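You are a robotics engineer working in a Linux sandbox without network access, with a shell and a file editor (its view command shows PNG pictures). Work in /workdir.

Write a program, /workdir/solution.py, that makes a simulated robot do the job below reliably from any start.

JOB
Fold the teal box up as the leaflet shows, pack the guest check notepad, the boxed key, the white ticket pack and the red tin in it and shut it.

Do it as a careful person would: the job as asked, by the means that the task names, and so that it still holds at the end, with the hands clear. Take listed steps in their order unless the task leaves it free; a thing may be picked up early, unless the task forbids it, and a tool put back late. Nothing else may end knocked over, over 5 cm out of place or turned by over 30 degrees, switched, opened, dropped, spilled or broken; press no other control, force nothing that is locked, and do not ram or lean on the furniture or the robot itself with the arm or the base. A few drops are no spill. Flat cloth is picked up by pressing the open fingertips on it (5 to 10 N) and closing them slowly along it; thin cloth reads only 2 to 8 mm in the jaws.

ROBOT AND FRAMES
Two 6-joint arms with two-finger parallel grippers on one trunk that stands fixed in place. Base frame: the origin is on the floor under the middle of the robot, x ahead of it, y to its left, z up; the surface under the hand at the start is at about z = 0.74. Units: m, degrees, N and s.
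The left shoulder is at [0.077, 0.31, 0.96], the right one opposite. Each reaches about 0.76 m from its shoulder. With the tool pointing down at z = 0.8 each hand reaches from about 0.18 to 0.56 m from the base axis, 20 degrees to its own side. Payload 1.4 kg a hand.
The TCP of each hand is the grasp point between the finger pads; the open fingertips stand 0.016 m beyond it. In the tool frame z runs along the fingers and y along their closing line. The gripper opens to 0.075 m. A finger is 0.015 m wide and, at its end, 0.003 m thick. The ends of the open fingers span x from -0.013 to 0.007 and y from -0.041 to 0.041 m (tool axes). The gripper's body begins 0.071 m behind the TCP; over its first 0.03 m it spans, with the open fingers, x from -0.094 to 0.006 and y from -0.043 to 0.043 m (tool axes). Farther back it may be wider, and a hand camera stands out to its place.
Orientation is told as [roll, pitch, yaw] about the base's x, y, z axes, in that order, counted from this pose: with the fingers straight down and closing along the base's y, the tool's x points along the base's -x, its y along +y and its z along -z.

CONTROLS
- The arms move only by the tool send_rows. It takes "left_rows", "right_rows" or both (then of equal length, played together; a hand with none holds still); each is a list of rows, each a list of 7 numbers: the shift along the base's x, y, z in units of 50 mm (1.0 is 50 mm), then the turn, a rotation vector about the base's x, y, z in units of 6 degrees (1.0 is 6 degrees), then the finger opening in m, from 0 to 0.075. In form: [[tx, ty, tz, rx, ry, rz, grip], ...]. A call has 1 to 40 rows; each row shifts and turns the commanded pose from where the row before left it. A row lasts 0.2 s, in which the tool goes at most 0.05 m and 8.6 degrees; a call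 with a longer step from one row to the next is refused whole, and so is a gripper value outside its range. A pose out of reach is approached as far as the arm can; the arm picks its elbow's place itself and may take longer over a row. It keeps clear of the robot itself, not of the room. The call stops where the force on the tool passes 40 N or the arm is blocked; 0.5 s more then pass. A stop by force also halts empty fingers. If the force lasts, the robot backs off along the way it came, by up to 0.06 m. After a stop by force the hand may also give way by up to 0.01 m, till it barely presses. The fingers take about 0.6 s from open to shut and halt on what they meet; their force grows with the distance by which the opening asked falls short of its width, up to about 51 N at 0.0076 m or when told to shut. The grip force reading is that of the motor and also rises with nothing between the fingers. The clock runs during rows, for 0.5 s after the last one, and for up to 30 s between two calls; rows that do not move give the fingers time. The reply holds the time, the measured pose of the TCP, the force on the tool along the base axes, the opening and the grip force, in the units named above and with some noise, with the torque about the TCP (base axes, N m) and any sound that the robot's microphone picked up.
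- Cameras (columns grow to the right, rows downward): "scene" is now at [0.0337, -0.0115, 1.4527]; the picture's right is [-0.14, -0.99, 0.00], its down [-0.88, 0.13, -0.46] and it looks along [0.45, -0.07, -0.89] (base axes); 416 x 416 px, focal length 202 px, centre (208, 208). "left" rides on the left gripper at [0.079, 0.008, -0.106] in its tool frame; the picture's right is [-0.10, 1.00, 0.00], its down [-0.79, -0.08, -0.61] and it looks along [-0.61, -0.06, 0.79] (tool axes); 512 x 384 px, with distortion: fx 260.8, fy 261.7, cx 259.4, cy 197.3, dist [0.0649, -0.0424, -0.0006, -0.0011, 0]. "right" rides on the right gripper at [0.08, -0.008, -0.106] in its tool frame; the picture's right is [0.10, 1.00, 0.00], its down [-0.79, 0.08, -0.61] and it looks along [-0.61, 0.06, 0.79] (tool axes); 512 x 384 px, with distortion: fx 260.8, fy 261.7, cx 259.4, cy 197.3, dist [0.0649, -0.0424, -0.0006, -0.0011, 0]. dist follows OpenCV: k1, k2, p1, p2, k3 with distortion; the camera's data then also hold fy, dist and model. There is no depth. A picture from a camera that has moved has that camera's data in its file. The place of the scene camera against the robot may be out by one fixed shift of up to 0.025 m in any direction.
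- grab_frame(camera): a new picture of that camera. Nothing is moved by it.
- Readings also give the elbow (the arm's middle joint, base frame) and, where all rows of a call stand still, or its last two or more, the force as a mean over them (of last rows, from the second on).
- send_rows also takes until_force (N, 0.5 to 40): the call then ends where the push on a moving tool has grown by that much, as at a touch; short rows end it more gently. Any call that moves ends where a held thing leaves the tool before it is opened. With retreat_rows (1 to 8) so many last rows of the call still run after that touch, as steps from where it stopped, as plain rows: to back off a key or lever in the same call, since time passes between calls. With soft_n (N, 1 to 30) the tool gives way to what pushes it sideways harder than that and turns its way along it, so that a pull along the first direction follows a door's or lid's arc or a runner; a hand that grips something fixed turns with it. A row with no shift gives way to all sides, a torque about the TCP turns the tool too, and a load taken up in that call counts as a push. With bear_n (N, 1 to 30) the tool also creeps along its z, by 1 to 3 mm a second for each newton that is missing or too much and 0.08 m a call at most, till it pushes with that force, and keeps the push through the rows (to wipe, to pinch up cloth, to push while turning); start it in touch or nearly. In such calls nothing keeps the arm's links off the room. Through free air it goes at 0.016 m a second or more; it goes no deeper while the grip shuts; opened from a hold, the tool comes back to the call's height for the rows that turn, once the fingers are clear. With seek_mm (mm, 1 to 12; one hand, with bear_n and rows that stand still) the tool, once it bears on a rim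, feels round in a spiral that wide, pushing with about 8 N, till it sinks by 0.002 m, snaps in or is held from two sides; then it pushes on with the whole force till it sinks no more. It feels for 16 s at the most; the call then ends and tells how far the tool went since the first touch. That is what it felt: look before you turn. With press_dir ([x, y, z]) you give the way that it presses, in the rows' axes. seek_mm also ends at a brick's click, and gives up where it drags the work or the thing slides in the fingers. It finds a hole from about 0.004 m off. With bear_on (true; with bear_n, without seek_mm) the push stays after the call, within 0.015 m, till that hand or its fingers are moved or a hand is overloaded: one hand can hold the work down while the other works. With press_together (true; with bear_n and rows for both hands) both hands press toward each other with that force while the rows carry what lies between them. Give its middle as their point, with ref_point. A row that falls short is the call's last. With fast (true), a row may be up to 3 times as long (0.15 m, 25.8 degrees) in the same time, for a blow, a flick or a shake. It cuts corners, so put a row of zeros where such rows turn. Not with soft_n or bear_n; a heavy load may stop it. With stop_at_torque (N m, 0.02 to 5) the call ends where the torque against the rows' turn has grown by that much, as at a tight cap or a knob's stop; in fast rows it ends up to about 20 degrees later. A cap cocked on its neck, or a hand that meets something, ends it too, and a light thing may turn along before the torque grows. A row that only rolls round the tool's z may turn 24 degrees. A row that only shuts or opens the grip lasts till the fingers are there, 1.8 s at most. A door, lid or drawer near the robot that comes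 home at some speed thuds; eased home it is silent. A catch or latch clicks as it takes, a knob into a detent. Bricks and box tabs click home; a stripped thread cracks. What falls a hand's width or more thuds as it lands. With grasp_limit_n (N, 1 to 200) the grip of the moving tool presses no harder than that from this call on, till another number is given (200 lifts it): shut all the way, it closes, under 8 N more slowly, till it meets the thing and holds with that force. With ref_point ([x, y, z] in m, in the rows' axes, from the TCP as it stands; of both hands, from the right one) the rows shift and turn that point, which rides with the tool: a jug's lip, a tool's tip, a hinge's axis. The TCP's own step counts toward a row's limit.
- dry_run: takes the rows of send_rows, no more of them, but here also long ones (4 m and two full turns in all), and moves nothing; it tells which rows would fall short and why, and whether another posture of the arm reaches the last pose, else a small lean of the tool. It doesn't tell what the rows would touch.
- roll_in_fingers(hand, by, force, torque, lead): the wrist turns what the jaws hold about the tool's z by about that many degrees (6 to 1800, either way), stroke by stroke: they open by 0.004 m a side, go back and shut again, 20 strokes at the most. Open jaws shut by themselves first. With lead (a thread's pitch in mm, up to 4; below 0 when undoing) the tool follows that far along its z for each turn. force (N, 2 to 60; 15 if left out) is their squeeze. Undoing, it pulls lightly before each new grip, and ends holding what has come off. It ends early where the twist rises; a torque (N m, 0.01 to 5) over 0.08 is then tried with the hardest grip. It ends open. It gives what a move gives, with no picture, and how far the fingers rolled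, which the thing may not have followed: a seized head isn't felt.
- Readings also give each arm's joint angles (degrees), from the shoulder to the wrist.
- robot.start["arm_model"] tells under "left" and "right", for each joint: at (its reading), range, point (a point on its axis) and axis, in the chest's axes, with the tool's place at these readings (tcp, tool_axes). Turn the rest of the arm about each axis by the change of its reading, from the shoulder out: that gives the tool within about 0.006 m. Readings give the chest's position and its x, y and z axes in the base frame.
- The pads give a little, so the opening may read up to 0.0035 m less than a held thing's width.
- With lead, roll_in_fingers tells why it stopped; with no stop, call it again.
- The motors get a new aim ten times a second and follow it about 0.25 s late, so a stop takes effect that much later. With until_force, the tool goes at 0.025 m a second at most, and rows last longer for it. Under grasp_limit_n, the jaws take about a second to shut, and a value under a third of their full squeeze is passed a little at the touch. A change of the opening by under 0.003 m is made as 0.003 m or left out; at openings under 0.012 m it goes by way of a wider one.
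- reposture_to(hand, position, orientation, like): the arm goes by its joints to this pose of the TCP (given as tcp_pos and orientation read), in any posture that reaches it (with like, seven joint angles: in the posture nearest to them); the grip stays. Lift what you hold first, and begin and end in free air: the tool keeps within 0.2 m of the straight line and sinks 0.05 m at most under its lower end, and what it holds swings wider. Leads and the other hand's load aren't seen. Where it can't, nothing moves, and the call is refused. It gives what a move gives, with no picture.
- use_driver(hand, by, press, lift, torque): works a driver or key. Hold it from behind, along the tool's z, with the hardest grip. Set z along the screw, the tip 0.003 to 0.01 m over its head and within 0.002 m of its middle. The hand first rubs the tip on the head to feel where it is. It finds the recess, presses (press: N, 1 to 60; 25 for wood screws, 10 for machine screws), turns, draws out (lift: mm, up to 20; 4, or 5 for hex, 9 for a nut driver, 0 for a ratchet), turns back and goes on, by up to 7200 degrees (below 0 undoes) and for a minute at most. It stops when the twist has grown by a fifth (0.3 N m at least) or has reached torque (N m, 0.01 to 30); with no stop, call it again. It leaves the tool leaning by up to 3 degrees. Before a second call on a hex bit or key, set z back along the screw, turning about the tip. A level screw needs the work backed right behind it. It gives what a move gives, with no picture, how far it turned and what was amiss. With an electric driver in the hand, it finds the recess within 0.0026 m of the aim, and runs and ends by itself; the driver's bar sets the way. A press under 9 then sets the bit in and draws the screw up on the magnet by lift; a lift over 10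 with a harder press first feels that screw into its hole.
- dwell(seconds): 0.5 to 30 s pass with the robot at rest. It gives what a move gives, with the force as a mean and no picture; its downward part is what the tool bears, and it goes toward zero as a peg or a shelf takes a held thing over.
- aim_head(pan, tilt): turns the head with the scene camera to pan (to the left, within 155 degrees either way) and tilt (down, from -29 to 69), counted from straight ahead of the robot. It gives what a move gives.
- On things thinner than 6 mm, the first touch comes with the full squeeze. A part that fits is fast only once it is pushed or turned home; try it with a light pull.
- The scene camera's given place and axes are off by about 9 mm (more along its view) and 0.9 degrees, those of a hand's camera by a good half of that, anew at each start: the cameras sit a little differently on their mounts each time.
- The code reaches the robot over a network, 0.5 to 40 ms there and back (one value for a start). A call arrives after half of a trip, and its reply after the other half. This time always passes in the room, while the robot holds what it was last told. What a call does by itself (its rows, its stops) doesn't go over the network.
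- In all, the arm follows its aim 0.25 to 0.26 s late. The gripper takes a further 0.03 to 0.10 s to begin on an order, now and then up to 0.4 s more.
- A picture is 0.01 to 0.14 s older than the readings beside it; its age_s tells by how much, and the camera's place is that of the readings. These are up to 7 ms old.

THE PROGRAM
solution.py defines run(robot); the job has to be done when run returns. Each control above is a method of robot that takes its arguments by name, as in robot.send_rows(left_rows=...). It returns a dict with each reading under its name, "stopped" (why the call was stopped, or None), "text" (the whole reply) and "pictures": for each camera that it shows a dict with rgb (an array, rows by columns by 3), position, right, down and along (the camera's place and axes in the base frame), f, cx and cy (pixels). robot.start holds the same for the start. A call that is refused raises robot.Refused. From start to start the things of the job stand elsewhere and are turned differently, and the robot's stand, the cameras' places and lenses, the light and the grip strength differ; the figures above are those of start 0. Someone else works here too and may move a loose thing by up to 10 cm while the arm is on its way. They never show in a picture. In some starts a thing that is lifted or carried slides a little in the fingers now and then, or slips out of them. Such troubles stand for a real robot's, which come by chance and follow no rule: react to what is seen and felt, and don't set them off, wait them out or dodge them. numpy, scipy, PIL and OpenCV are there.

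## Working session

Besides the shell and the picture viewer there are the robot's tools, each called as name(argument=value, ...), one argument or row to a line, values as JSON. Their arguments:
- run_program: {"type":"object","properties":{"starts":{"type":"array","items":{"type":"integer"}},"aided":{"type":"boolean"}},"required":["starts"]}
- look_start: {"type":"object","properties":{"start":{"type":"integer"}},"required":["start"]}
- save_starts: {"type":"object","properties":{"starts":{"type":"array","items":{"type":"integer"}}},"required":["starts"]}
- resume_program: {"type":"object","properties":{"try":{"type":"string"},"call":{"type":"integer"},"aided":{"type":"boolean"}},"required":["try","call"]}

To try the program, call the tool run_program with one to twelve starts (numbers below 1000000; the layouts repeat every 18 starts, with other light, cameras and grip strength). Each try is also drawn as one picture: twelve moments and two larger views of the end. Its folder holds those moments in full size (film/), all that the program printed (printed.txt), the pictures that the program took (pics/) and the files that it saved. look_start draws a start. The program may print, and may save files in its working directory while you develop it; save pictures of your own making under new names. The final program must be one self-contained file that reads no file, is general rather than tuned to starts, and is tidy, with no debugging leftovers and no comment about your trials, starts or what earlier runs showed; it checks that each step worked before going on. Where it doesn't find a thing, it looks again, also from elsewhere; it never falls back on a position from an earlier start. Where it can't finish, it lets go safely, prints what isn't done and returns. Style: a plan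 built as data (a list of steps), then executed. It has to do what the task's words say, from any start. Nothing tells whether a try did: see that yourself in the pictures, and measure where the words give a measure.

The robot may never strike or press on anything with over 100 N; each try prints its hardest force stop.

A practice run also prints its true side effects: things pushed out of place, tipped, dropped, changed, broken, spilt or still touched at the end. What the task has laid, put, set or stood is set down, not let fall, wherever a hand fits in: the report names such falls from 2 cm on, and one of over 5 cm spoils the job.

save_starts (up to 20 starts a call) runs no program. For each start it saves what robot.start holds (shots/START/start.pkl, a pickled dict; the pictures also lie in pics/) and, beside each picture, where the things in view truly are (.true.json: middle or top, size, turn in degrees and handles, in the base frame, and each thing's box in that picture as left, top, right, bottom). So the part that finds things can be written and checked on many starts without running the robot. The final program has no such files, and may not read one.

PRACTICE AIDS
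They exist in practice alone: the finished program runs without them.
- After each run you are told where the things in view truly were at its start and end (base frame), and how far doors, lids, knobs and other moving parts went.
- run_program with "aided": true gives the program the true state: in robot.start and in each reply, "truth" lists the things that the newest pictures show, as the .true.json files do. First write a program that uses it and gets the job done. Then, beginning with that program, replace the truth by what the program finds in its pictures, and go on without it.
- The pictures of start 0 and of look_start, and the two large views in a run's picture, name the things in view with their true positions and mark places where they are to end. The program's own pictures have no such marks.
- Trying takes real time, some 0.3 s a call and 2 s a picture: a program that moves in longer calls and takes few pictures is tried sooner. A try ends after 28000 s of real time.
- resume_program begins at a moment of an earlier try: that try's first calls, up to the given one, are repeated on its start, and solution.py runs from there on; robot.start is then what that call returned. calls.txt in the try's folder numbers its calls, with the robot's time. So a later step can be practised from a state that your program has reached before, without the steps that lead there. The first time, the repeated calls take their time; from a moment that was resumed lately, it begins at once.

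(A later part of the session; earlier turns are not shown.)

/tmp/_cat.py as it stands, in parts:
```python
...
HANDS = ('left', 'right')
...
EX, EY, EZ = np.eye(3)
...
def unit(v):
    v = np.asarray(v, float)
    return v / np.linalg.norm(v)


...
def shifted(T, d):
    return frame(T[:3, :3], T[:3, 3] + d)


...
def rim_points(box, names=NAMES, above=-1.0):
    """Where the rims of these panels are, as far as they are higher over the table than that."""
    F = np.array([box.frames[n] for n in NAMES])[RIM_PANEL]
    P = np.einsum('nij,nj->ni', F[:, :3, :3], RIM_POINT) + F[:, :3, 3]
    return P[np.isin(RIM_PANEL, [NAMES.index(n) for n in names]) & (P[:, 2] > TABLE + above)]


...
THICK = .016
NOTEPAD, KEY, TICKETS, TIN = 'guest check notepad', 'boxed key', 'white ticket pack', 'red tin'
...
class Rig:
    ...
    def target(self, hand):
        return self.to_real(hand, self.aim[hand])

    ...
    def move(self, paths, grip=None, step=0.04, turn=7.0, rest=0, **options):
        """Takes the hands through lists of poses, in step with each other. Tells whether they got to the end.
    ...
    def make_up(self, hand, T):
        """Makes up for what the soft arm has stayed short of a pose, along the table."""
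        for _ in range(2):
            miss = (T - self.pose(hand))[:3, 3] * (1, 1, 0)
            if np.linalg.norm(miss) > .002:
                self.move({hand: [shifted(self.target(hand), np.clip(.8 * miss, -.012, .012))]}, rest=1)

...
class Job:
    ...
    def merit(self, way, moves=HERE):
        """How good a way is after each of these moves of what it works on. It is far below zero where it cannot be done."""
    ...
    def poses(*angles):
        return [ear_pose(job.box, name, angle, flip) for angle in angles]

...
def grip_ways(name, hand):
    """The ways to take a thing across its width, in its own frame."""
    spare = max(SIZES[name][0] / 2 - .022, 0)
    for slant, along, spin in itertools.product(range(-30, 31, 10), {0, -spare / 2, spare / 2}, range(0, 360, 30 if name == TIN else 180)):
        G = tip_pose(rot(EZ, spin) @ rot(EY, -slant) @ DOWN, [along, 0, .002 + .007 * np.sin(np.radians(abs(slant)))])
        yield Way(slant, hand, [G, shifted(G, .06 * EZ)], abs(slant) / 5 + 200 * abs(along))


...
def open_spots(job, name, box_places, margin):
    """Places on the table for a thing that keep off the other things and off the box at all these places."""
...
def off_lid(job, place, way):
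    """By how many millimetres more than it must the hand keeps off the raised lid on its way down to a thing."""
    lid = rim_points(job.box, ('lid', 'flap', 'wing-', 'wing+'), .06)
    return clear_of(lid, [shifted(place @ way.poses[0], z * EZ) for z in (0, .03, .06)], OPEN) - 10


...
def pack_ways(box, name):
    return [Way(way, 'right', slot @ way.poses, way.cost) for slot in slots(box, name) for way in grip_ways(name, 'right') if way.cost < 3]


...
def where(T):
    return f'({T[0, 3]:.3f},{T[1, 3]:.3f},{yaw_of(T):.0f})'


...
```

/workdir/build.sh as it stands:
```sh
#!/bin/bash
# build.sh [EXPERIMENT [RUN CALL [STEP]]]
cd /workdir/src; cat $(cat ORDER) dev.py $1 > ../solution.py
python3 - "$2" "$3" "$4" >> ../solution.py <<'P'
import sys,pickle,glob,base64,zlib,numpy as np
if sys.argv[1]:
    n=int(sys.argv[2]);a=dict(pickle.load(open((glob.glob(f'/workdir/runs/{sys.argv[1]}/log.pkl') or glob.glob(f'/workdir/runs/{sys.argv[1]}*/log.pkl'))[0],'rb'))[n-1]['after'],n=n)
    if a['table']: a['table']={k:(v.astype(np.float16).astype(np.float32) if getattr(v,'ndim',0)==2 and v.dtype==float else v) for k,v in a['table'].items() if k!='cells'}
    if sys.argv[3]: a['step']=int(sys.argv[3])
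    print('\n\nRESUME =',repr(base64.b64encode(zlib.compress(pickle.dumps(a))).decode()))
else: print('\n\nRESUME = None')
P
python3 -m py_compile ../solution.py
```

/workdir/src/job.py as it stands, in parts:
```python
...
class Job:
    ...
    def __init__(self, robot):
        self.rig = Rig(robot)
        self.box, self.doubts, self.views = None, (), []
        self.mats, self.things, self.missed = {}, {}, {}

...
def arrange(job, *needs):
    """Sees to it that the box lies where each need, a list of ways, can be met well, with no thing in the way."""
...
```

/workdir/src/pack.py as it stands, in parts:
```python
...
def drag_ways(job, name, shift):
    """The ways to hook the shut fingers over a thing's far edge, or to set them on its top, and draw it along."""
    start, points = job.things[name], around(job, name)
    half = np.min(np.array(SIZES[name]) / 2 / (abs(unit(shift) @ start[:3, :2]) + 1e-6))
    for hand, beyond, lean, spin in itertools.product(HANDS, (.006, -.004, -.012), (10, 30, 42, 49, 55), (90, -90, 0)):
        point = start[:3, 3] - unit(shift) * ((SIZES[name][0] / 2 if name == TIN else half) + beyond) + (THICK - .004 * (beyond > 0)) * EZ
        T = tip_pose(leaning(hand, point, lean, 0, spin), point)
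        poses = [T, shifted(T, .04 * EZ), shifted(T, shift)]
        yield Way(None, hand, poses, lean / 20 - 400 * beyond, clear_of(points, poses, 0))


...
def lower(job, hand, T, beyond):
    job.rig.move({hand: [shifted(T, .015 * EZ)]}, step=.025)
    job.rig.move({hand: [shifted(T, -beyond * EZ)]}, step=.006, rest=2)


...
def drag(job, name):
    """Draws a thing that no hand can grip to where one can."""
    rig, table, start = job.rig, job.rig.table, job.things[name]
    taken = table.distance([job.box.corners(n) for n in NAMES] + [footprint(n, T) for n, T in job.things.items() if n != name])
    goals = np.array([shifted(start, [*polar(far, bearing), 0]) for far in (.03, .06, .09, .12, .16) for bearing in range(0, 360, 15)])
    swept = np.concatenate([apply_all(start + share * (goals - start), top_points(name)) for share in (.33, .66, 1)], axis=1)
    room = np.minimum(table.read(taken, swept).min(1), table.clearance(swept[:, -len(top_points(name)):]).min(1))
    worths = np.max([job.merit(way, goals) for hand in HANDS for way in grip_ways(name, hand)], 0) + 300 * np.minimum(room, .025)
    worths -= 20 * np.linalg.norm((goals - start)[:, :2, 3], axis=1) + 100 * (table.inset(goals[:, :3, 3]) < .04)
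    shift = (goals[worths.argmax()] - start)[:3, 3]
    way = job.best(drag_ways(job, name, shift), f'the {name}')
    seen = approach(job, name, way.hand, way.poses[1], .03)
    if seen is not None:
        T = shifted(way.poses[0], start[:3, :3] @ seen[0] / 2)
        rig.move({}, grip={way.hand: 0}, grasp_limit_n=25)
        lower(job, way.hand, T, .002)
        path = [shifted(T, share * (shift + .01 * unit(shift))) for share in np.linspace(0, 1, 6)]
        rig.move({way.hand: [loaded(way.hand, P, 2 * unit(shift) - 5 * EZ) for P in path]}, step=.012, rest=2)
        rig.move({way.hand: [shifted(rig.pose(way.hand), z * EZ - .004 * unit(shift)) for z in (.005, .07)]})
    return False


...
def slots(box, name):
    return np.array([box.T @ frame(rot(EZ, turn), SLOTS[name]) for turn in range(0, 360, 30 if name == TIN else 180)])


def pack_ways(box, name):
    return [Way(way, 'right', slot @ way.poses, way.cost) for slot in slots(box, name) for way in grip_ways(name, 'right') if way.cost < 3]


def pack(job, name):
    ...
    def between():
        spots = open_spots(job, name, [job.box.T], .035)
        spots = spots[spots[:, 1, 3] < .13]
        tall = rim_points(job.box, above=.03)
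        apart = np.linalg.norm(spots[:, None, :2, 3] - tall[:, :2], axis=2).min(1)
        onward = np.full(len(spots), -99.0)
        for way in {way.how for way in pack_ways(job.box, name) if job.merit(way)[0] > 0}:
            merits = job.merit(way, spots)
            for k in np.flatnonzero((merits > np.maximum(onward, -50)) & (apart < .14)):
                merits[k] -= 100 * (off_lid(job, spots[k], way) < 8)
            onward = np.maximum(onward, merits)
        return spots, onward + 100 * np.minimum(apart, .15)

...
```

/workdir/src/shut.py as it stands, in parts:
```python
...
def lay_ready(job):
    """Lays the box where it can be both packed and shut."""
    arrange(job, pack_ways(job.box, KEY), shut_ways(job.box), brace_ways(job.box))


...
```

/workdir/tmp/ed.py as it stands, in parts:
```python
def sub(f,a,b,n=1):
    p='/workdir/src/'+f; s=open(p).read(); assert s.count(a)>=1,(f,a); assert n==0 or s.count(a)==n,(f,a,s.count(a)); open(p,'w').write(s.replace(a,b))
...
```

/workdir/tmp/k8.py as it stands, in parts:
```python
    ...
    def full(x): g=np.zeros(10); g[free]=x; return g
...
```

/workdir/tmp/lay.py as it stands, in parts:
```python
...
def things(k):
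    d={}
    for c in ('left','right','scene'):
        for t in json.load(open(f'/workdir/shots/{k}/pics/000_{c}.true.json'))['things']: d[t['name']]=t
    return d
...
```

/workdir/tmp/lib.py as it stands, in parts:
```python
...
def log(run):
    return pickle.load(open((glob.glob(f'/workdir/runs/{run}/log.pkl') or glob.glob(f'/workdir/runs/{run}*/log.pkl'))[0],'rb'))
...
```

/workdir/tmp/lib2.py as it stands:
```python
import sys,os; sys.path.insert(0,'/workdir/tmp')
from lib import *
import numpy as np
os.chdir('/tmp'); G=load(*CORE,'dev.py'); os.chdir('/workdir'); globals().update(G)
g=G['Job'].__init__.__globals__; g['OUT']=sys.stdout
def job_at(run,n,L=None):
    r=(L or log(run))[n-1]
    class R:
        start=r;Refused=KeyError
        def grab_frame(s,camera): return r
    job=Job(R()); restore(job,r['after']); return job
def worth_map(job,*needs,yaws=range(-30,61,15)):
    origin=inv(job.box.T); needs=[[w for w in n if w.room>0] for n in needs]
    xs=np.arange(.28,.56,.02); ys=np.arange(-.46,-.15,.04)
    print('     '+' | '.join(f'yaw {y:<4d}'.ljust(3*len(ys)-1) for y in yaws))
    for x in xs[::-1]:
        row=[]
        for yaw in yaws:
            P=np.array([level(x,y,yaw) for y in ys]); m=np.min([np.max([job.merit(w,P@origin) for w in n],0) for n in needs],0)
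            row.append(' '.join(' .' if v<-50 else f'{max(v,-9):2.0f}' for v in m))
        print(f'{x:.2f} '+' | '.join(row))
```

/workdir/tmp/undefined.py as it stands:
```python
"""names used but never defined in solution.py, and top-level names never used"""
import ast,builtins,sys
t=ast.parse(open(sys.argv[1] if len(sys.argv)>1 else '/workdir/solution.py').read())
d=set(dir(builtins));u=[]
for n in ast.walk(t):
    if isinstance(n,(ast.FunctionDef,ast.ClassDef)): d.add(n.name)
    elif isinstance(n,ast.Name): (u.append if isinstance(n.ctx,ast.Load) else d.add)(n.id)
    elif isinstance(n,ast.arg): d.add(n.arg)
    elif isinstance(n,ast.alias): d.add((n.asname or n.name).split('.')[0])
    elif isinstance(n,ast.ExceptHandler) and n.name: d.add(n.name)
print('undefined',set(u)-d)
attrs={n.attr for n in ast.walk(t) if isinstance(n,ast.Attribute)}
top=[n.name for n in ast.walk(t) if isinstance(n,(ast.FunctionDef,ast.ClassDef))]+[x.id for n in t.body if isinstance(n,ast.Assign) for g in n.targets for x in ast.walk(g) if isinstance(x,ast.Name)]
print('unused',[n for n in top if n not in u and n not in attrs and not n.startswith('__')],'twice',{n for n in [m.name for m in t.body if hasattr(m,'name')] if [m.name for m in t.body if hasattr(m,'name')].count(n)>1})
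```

resume_program(
  try="075_start52",
  call=613,
  aided=true,
)

```text
start 52: the program ran to its end; ended at 1073 s after 56 calls; force stops 0; side effects: none; picture: runs/076_start52/film.png
truly, at the start (base frame, m): teal box middle [0.43, -0.277, 0.741], turned 15.0 degrees; guest check notepad middle [0.46, 0.153, 0.748], turned -28.0 degrees; teal box inside top [0.43, -0.276, 0.742], turned 15.0 degrees; boxed key middle [0.333, 0.161, 0.748], turned -73.0 degrees; white ticket pack middle [0.551, 0.19, 0.748], turned 160.0 degrees; red tin middle [0.67, 0.078, 0.748], turned 168.0 degrees; teal box left lid wing middle [0.263, -0.11, 0.741], turned to 0.0 degrees (shut 90.0, open 0.0); teal box lid middle [0.378, -0.083, 0.741], turned to 0.0 degrees (shut 90.0, open 0.0); teal box lid flap middle [0.354, 0.008, 0.741], turned to -0.0 degrees (shut 90.0, open 0.0); teal box back wall middle [0.404, -0.178, 0.741], turned to -0.0 degrees (shut 90.0, open 0.0); teal box left back ear middle [0.28, -0.212, 0.741], turned to 0.0 degrees (shut 90.0, open 0.0); teal box right lid wing middle [0.492, -0.049, 0.741], turned to 0.0 degrees (shut 90.0, open 0.0); teal box left side middle [0.306, -0.31, 0.741], turned to 0.0 degrees (shut 90.0, open 0.0); teal box right back ear middle [0.528, -0.146, 0.741], turned to 0.0 degrees (shut 90.0, open 0.0); teal box right side middle [0.554, -0.244, 0.741], turned to 0.0 degrees (shut 90.0, open 0.0); teal box left front ear middle [0.332, -0.408, 0.741], turned to -0.0 degrees (shut 90.0, open 0.0)
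truly, at the end (base frame, m): teal box middle [0.37, -0.392, 0.741], turned 15.0 degrees; guest check notepad middle [0.36, -0.358, 0.75], turned -77.0 degrees; teal box inside top [0.369, -0.391, 0.742], turned 15.0 degrees; boxed key middle [0.371, -0.416, 0.75], turned -167.0 degrees; white ticket pack middle [0.374, -0.417, 0.766], turned -75.0 degrees; red tin middle [0.636, 0.099, 0.748], turned 169.0 degrees; teal box left side middle [0.272, -0.418, 0.769], turned to 89.2 degrees (shut 90.0, open 0.0); teal box wall top middle [0.388, -0.463, 0.796], turned to 88.4 degrees (shut 90.0, open 0.0); teal box left back ear middle [0.281, -0.338, 0.769], turned to 84.4 degrees (shut 90.0, open 0.0); teal box inner wall middle [0.387, -0.46, 0.769], turned to 90.8 degrees (shut 90.0, open 0.0); teal box front wall middle [0.389, -0.465, 0.769], turned to 89.5 degrees (shut 90.0, open 0.0); teal box left lid wing middle [0.229, -0.238, 0.814], turned to 91.4 degrees (shut 90.0, open 0.0); teal box back wall middle [0.345, -0.296, 0.753], turned to 25.3 degrees (shut 90.0, open 0.0); teal box right back ear middle [0.42, -0.302, 0.768], turned to 86.2 degrees (shut 90.0, open 0.0); teal box lid middle [0.322, -0.209, 0.793], turned to -1.5 degrees (shut 90.0, open 0.0); teal box right side middle [0.467, -0.367, 0.769], turned to 89.9 degrees (shut 90.0, open 0.0)
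truly, parts that move: teal box left lid wing turns from 90 (shut) to 0 (open) degrees: 0 at the start, 0 to 154.2 on the way, 91.4 at the end; teal box lid turns from 90 (shut) to 0 (open) degrees: 0 at the start, -1.5 to 3.2 on the way, -1.5 at the end; teal box lid flap turns from 90 (shut) to 0 (open) degrees: -0 at the start, -0.1 to 105.3 on the way, 60.8 at the end; teal box back wall turns from 90 (shut) to 0 (open) degrees: -0 at the start, -0.8 to 74.2 on the way, 25.3 at the end; teal box left back ear turns from 90 (shut) to 0 (open) degrees: 0 at the start, -14.4 to 152.2 on the way, 84.4 at the end; teal box right lid wing turns from 90 (shut) to 0 (open) degrees: 0 at the start, 0 to 154.7 on the way, 92.2 at the end; teal box left side turns from 90 (shut) to 0 (open) degrees: 0 at the start, 0 to 144.9 on the way, 89.2 at the end; teal box right back ear turns from 90 (shut) to 0 (open) degrees: 0 at the start, -11.2 to 146.9 on the way, 86.2 at the end
```

```bash
cd /workdir; cat runs/076_start52/dev.txt | cut -c1-170
```

```text
#614 start tip [0.686 0.071 0.788] aim [0.69  0.065 0.792] F [ 0.1  0.5 -0.7] true [0.67  0.078 0.74 ]
#614 TRY 0.006 49 90 5 20.0042724609375
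#618 low tip [0.69  0.07  0.752] aim [0.692 0.065 0.75 ] F [-1.2 -0.3  1.8] true [0.671 0.077 0.74 ]
#620 pressed tip [0.69  0.071 0.749] aim [0.66  0.077 0.699] F [-1.8 -0.3  5.2] true [0.671 0.077 0.741]
#622 drag 0.3 tip [0.676 0.079 0.749] aim [0.635 0.091 0.69 ] F [ 2.1 -1.   6.6] true [0.658 0.084 0.74 ]
#624 drag 0.6 tip [0.663 0.087 0.749] aim [0.62  0.099 0.692] F [ 2.4 -0.8  6.4] true [0.644 0.093 0.74 ]
#625 TRY -0.008 49 90 5 30.938012320769516
#629 low tip [0.651 0.095 0.754] aim [0.654 0.087 0.754] F [-0.7  0.3 -0.1] true [0.641 0.097 0.74 ]
#631 pressed tip [0.65  0.095 0.751] aim [0.622 0.099 0.707] F [-1.5  0.2  5.9] true [0.641 0.097 0.74 ]
#633 drag 0.3 tip [0.637 0.102 0.75 ] aim [0.597 0.112 0.698] F [ 2.1 -0.9  5.5] true [0.641 0.097 0.74 ]
#635 drag 0.6 tip [0.609 0.117 0.735] aim [0.582 0.121 0.7  ] F [-3.8  1.1  7.1] true [0.641 0.096 0.74 ]
#636 TRY -0.008 49 90 9 30.966326369298855
#640 low tip [0.646 0.097 0.754] aim [0.651 0.09  0.754] F [-1.3  0.2  1.3] true [0.642 0.096 0.74 ]
#642 pressed tip [0.646 0.098 0.75 ] aim [0.607 0.106 0.692] F [-0.9  0.5  8.1] true [0.642 0.096 0.74 ]
#644 drag 0.3 tip [0.634 0.105 0.75 ] aim [0.59  0.116 0.694] F [1.3 0.3 5.7] true [0.642 0.096 0.74 ]
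#646 drag 0.6 tip [0.608 0.119 0.735] aim [0.574 0.125 0.694] F [-0.5 -0.1  6. ] true [0.642 0.096 0.74 ]
#647 TRY -0.012 49 0 5 17.364501953125
#651 low tip [0.649 0.098 0.758] aim [0.649 0.092 0.754] F [-1.2  0.8  2.1] true [0.642 0.096 0.74 ]
#653 pressed tip [0.649 0.099 0.756] aim [0.616 0.103 0.713] F [-0.9  0.   5.2] true [0.642 0.096 0.74 ]
#655 drag 0.3 tip [0.634 0.11  0.755] aim [0.59  0.12  0.704] F [ 1.1 -0.6  8.1] true [0.642 0.096 0.74 ]
#657 drag 0.6 tip [0.612 0.121 0.74 ] aim [0.575 0.128 0.706] F [ 2.6 -1.7  3.1] true [0.641 0.097 0.74 ]
#658 TRY -0.012 55 90 5 31.535770405952164
#662 low tip [0.644 0.101 0.754] aim [0.648 0.093 0.754] F [-0.8  0.6  2. ] true [0.641 0.097 0.74 ]
#664 pressed tip [0.643 0.1   0.751] aim [0.616 0.104 0.705] F [ 0.9 -0.5  5. ] true [0.641 0.097 0.74 ]
#666 drag 0.3 tip [0.628 0.111 0.75 ] aim [0.593 0.121 0.696] F [ 1.6 -0.4  3.9] true [0.639 0.098 0.74 ]
#668 drag 0.6 tip [0.605 0.122 0.735] aim [0.578 0.13  0.698] F [ 2.3 -1.2  2.8] true [0.636 0.099 0.74 ]
#669 END t=1073 None
```

```bash
cd /workdir/tmp; cat > x.py <<'E'
from lib2 import *
L=log('075_start27')
job=job_at('075_start27',664,L); name=TICKETS; print(where(job.things[name]), where(job.box.T), job.rig.table.front, job.rig.table.left, {k:round(v) for k,v in job.box.angles.items()})
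spots = open_spots(job, name, [job.box.T], .035); spots = spots[spots[:, 1, 3] < .2]
tall = rim_points(job.box, above=.03)
apart = np.linalg.norm(spots[:, None, :2, 3] - tall[:, :2], axis=2).min(1)
pw=[w for w in pack_ways(job.box,name)]
print([(w.how.how, round(w.cost,1), round(job.merit(w)[0])) for w in pw])
def best(hand, ways, lid):
    out=np.full(len(spots),-99.)
    for way in ways:
        m=job.merit(way,spots)
        if lid:
            for k in np.flatnonzero((m>np.maximum(out,-50))&(apart<.14)): m[k]-=100*(off_lid(job,spots[k],way)<lid)
        out=np.maximum(out,m)
    return out
R=best('right',{w.how for w in pw if job.merit(w)[0]>0},8)
R2=best('right',list(grip_ways(name,'right')),8)
Lf=best('left',list(grip_ways(name,'left')),0.01)
xs=sorted(set(spots[:,0,3].round(3))); ys=sorted(set(spots[:,1,3].round(3)))
print('y',ys)
for x in xs[::-1]:
    rows=[]
    for M in (R,R2,Lf,np.minimum(R,Lf)):
        rows.append(' '.join(('  ' if not k.any() else ' .' if M[k].max()<-50 else f'{M[k].max():2.0f}') for y in ys for k in [(spots[:,0,3].round(3)==x)&(spots[:,1,3].round(3)==y)]))
    print(f'{x:.3f}',' | '.join(rows))
for w in grip_ways(name,'left'):
    m=job.merit(w,job.things[name][None])[0]
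    if m>-50: print(w.how, round(w.cost,1), round(m), end='; ')
E
python3 x.py
```

```text
(0.540,0.118,152) (0.456,-0.262,32) 0.35 0.235 {'front': 90, 'top': 88, 'inner': 92, 'back': 27, 'lid': 0, 'flap': 61, 'side-': 89, 'wing-': 92, 'front ear-': 90, 'back ear-': 91, 'side+': 89, 'wing+': 92, 'front ear+': 90, 'back ear+': 91}
[(-10, 2.0, 9), (-10, 2.0, -126), (0, 0.0, 12), (0, 0.0, -126), (0, 1.0, 11), (0, 1.0, -127), (0, 1.0, 11), (0, 1.0, -128), (10, 2.0, 10), (10, 2.0, -131), (-10, 2.0, -126), (-10, 2.0, 9), (0, 0.0, -126), (0, 0.0, 12), (0, 1.0, -128), (0, 1.0, 11), (0, 1.0, -127), (0, 1.0, 11), (10, 2.0, -131), (10, 2.0, 10)]
y [np.float64(-0.16), np.float64(-0.135), np.float64(-0.11), np.float64(-0.085), np.float64(-0.06), np.float64(-0.035), np.float64(-0.01), np.float64(0.015), np.float64(0.04), np.float64(0.065), np.float64(0.09), np.float64(0.115), np.float64(0.14), np.float64(0.165), np.float64(0.19)]
0.615  .  .  .  .  .  .  .  .  .  .  .  .  .  .  . |  6  5  5  3  2 -3  .  .  .  .  .  .  .  .  . |  .  .  .  .  .  .  .  .  0  2  4  5  6  6  6 |  .  .  .  .  .  .  .  .  .  .  .  .  .  .  .
0.590  .  .  .  .  .  .  .  .  .  .  .  .  .  .  . | -8  6  6  6  3  1  2 -5  .  .  .  .  .  .  . |  .  .  .  .  .  .  0  3  4  6  6  6  6  6  7 |  .  .  .  .  .  .  .  .  .  .  .  .  .  .  .
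0.565     .  6  2  .  .  .  .  .  .  .  .  .  .  . |    -2  7  5  6  5  1  4  1  .  .  .  .  .  . |     .  .  .  .  2  4  6  6  6  6  7  8  8  8 |     .  .  .  .  .  .  .  .  .  .  .  .  .  .
0.540           .  .  .  .  .  .  .  .  .  .  .  . |           .  5  .  1  . -5  2 -13  .  .  .  . |           .  1  4  6  6  6  8  8 10 11 12  9 |           .  .  .  .  .  .  .  .  .  .  .  .
0.515              .  .  .  .  .  .                |              .  .  .  .  .  2                |              .  .  6  7  8  8                |              .  .  .  .  .  .               
0.490                    .  .  .  .                |                    .  .  .  3                |                   -5  5  8  9                |                    .  .  .  .               
0.465                       .  .  .                |                       .  .  .                |                       . 10 10                |                       .  .  .               
0.440                          .  .                |                          .  3                |                          . 12                |                          .  .               
0.415                             .                |                             8                |                             4                |                             .               
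0.390                                .             |                                .             |                               10             |                                .            
10 2.0 6; 10 3.0 3; 10 3.0 6; 20 4.0 8; 20 5.0 7; 20 5.0 7; 30 6.0 6; 30 7.0 5; 30 7.0 5; 
```

```bash
cd /workdir; cat tmp/ed.py; python3 - <<'E'
import sys; sys.path.insert(0,'/workdir/tmp')
from ed import *
sub('pack.py', """for slot in slots(box, name) for way in grip_ways(name, 'right') if way.cost < 3]""", """for slot in slots(box, name) for way in grip_ways(name, 'right')]""")
sub('pack.py', """if job.merit(way)[0] > 0}:""", """if job.merit(way)[0] > -5}:""")
sub('shut.py', """arrange(job, pack_ways(job.box, KEY), shut_ways""", """arrange(job, [way for way in pack_ways(job.box, KEY) if way.cost < 3], shut_ways""")
sub('pack.py', '''    """The ways to hook the shut fingers over a thing's far edge, or to set them on its top, and draw it along."""''', '''    """The ways to hook the shut fingers over a thing's far edge and draw it along."""''')
sub('pack.py', """itertools.product(HANDS, (.006, -.004, -.012), (10, 30, 42, 49, 55), (90, -90, 0)):""", """itertools.product(HANDS, (.014, .008, .002), (10, 30, 42, 49, 55), (90, -90, 0)):""")
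sub('pack.py', """+ (THICK - .004 * (beyond > 0)) * EZ""", """+ (THICK - .6 * beyond) * EZ""")
sub('pack.py', """lean / 20 - 400 * beyond""", """lean / 15 - 600 * beyond""")
sub('pack.py', """    worths = np.max([job.merit(way, goals) for hand in HANDS for way in grip_ways(name, hand)], 0) + 300 * np.minimum(room, .025)
""", """    worths = np.max([job.merit(way, goals) + 5 * (hand == 'right') for hand in HANDS for way in grip_ways(name, hand)], 0) + 300 * np.minimum(room, .025)
""")
sub('pack.py', """        T = shifted(way.poses[0], start[:3, :3] @ seen[0] / 2)
        rig.move({}, grip={way.hand: 0}, grasp_limit_n=25)
        lower(job, way.hand, T, .002)
""", """        in_vain = sum(np.linalg.norm((before - start)[:3, 3]) < .015 for before in job.dragged)
        job.dragged.append(start)
        T = shifted(way.poses[0], start[:3, :3] @ seen[0] / 2 - min(.005 * in_vain, .02) * unit(shift))
        rig.move({way.hand: [shifted(T, .02 * EZ)]}, grip={way.hand: 0}, grasp_limit_n=25, rest=1)
        rig.make_up(way.hand, shifted(T, .02 * EZ))
        rig.move({way.hand: [shifted(rig.target(way.hand), -.024 * EZ)]}, step=.006, rest=2)
""")
sub('job.py', """self.mats, self.things, self.missed = {}, {}, {}""", """self.mats, self.things, self.missed, self.dragged = {}, {}, {}, []""")
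E
grep -n "def drag" -A26 src/pack.py | tail -28
```

```text
def sub(f,a,b,n=1):
    p='/workdir/src/'+f; s=open(p).read(); assert s.count(a)>=1,(f,a); assert n==0 or s.count(a)==n,(f,a,s.count(a)); open(p,'w').write(s.replace(a,b))
def between(f,a,b,new):
    """replace from the start of a up to the start of b"""
    p='/workdir/src/'+f; s=open(p).read(); i=s.index(a); j=s.index(b,i+1) if b else len(s); open(p,'w').write(s[:i]+new+s[j:])
--
209:def drag(job, name):
210-    """Draws a thing that no hand can grip to where one can."""
211-    rig, table, start = job.rig, job.rig.table, job.things[name]
212-    taken = table.distance([job.box.corners(n) for n in NAMES] + [footprint(n, T) for n, T in job.things.items() if n != name])
213-    goals = np.array([shifted(start, [*polar(far, bearing), 0]) for far in (.03, .06, .09, .12, .16) for bearing in range(0, 360, 15)])
214-    swept = np.concatenate([apply_all(start + share * (goals - start), top_points(name)) for share in (.33, .66, 1)], axis=1)
215-    room = np.minimum(table.read(taken, swept).min(1), table.clearance(swept[:, -len(top_points(name)):]).min(1))
216-    worths = np.max([job.merit(way, goals) + 5 * (hand == 'right') for hand in HANDS for way in grip_ways(name, hand)], 0) + 300 * np.minimum(room, .025)
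217-    worths -= 20 * np.linalg.norm((goals - start)[:, :2, 3], axis=1) + 100 * (table.inset(goals[:, :3, 3]) < .04)
218-    shift = (goals[worths.argmax()] - start)[:3, 3]
219-    way = job.best(drag_ways(job, name, shift), f'the {name}')
220-    seen = approach(job, name, way.hand, way.poses[1], .03)
221-    if seen is not None:
222-        in_vain = sum(np.linalg.norm((before - start)[:3, 3]) < .015 for before in job.dragged)
223-        job.dragged.append(start)
224-        T = shifted(way.poses[0], start[:3, :3] @ seen[0] / 2 - min(.005 * in_vain, .02) * unit(shift))
225-        rig.move({way.hand: [shifted(T, .02 * EZ)]}, grip={way.hand: 0}, grasp_limit_n=25, rest=1)
226-        rig.make_up(way.hand, shifted(T, .02 * EZ))
227-        rig.move({way.hand: [shifted(rig.target(way.hand), -.024 * EZ)]}, step=.006, rest=2)
228-        path = [shifted(T, share * (shift + .01 * unit(shift))) for share in np.linspace(0, 1, 6)]
229-        rig.move({way.hand: [loaded(way.hand, P, 2 * unit(shift) - 5 * EZ) for P in path]}, step=.012, rest=2)
230-        rig.move({way.hand: [shifted(rig.pose(way.hand), z * EZ - .004 * unit(shift)) for z in (.005, .07)]})
231-    return False
232-
233-
234-def shift_thing(job, name, *choices):
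235-    """Carries a thing to the first choice of (goals, their worths) that can be reached, or else draws it nearer."""
```

```bash
cd /workdir; ./build.sh ""; python3 tmp/undefined.py; for s in 44 36 39 40 52; do echo == $s; grep -E '!|FAILED' runs/075_start$s/dev.txt | cut -c1-190 | head -8; done
```

```text
undefined set()
unused ['run', 'run'] twice {'run'}
== 44
#369   ! stop ['roll_inner', 'fold_front', 'carry_out'] stopped in row 2 (right hand): the held thing left the tool; the commanded pose is now the measured one []
== 36
#118   ! stop ['overbend', 'fold_panel', 'fold_side'] stopped in row 2 (right hand): the held thing left the tool; the commanded pose is now the measured one []
#369   ! stop ['roll_inner', 'fold_front', 'carry_out'] stopped in row 2 (right hand): the held thing left the tool; the commanded pose is now the measured one []
#444   ! stop ['climb', 'take_panel', 'fold_panel'] stopped in row 5 (right hand): the held thing left the tool; the commanded pose is now the measured one []
== 39
#202   ! stop ['overbend', 'fold_panel', 'fold_side'] stopped in row 2 (right hand): the held thing left the tool; the commanded pose is now the measured one []
#371   ! stop ['roll_inner', 'fold_front', 'carry_out'] stopped in row 2 (right hand): the held thing left the tool; the commanded pose is now the measured one []
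== 40
#500   ! stop ['climb', 'take_panel', 'fold_panel'] stopped in row 5 (right hand): the held thing left the tool; the commanded pose is now the measured one []
== 52
#292   ! stop ['roll_inner', 'fold_front', 'carry_out'] stopped in row 2 (right hand): the held thing left the tool; the commanded pose is now the measured one []
#684 FAILED the red tin did not get into the box
#759 FAILED the red tin did not get into the box
```

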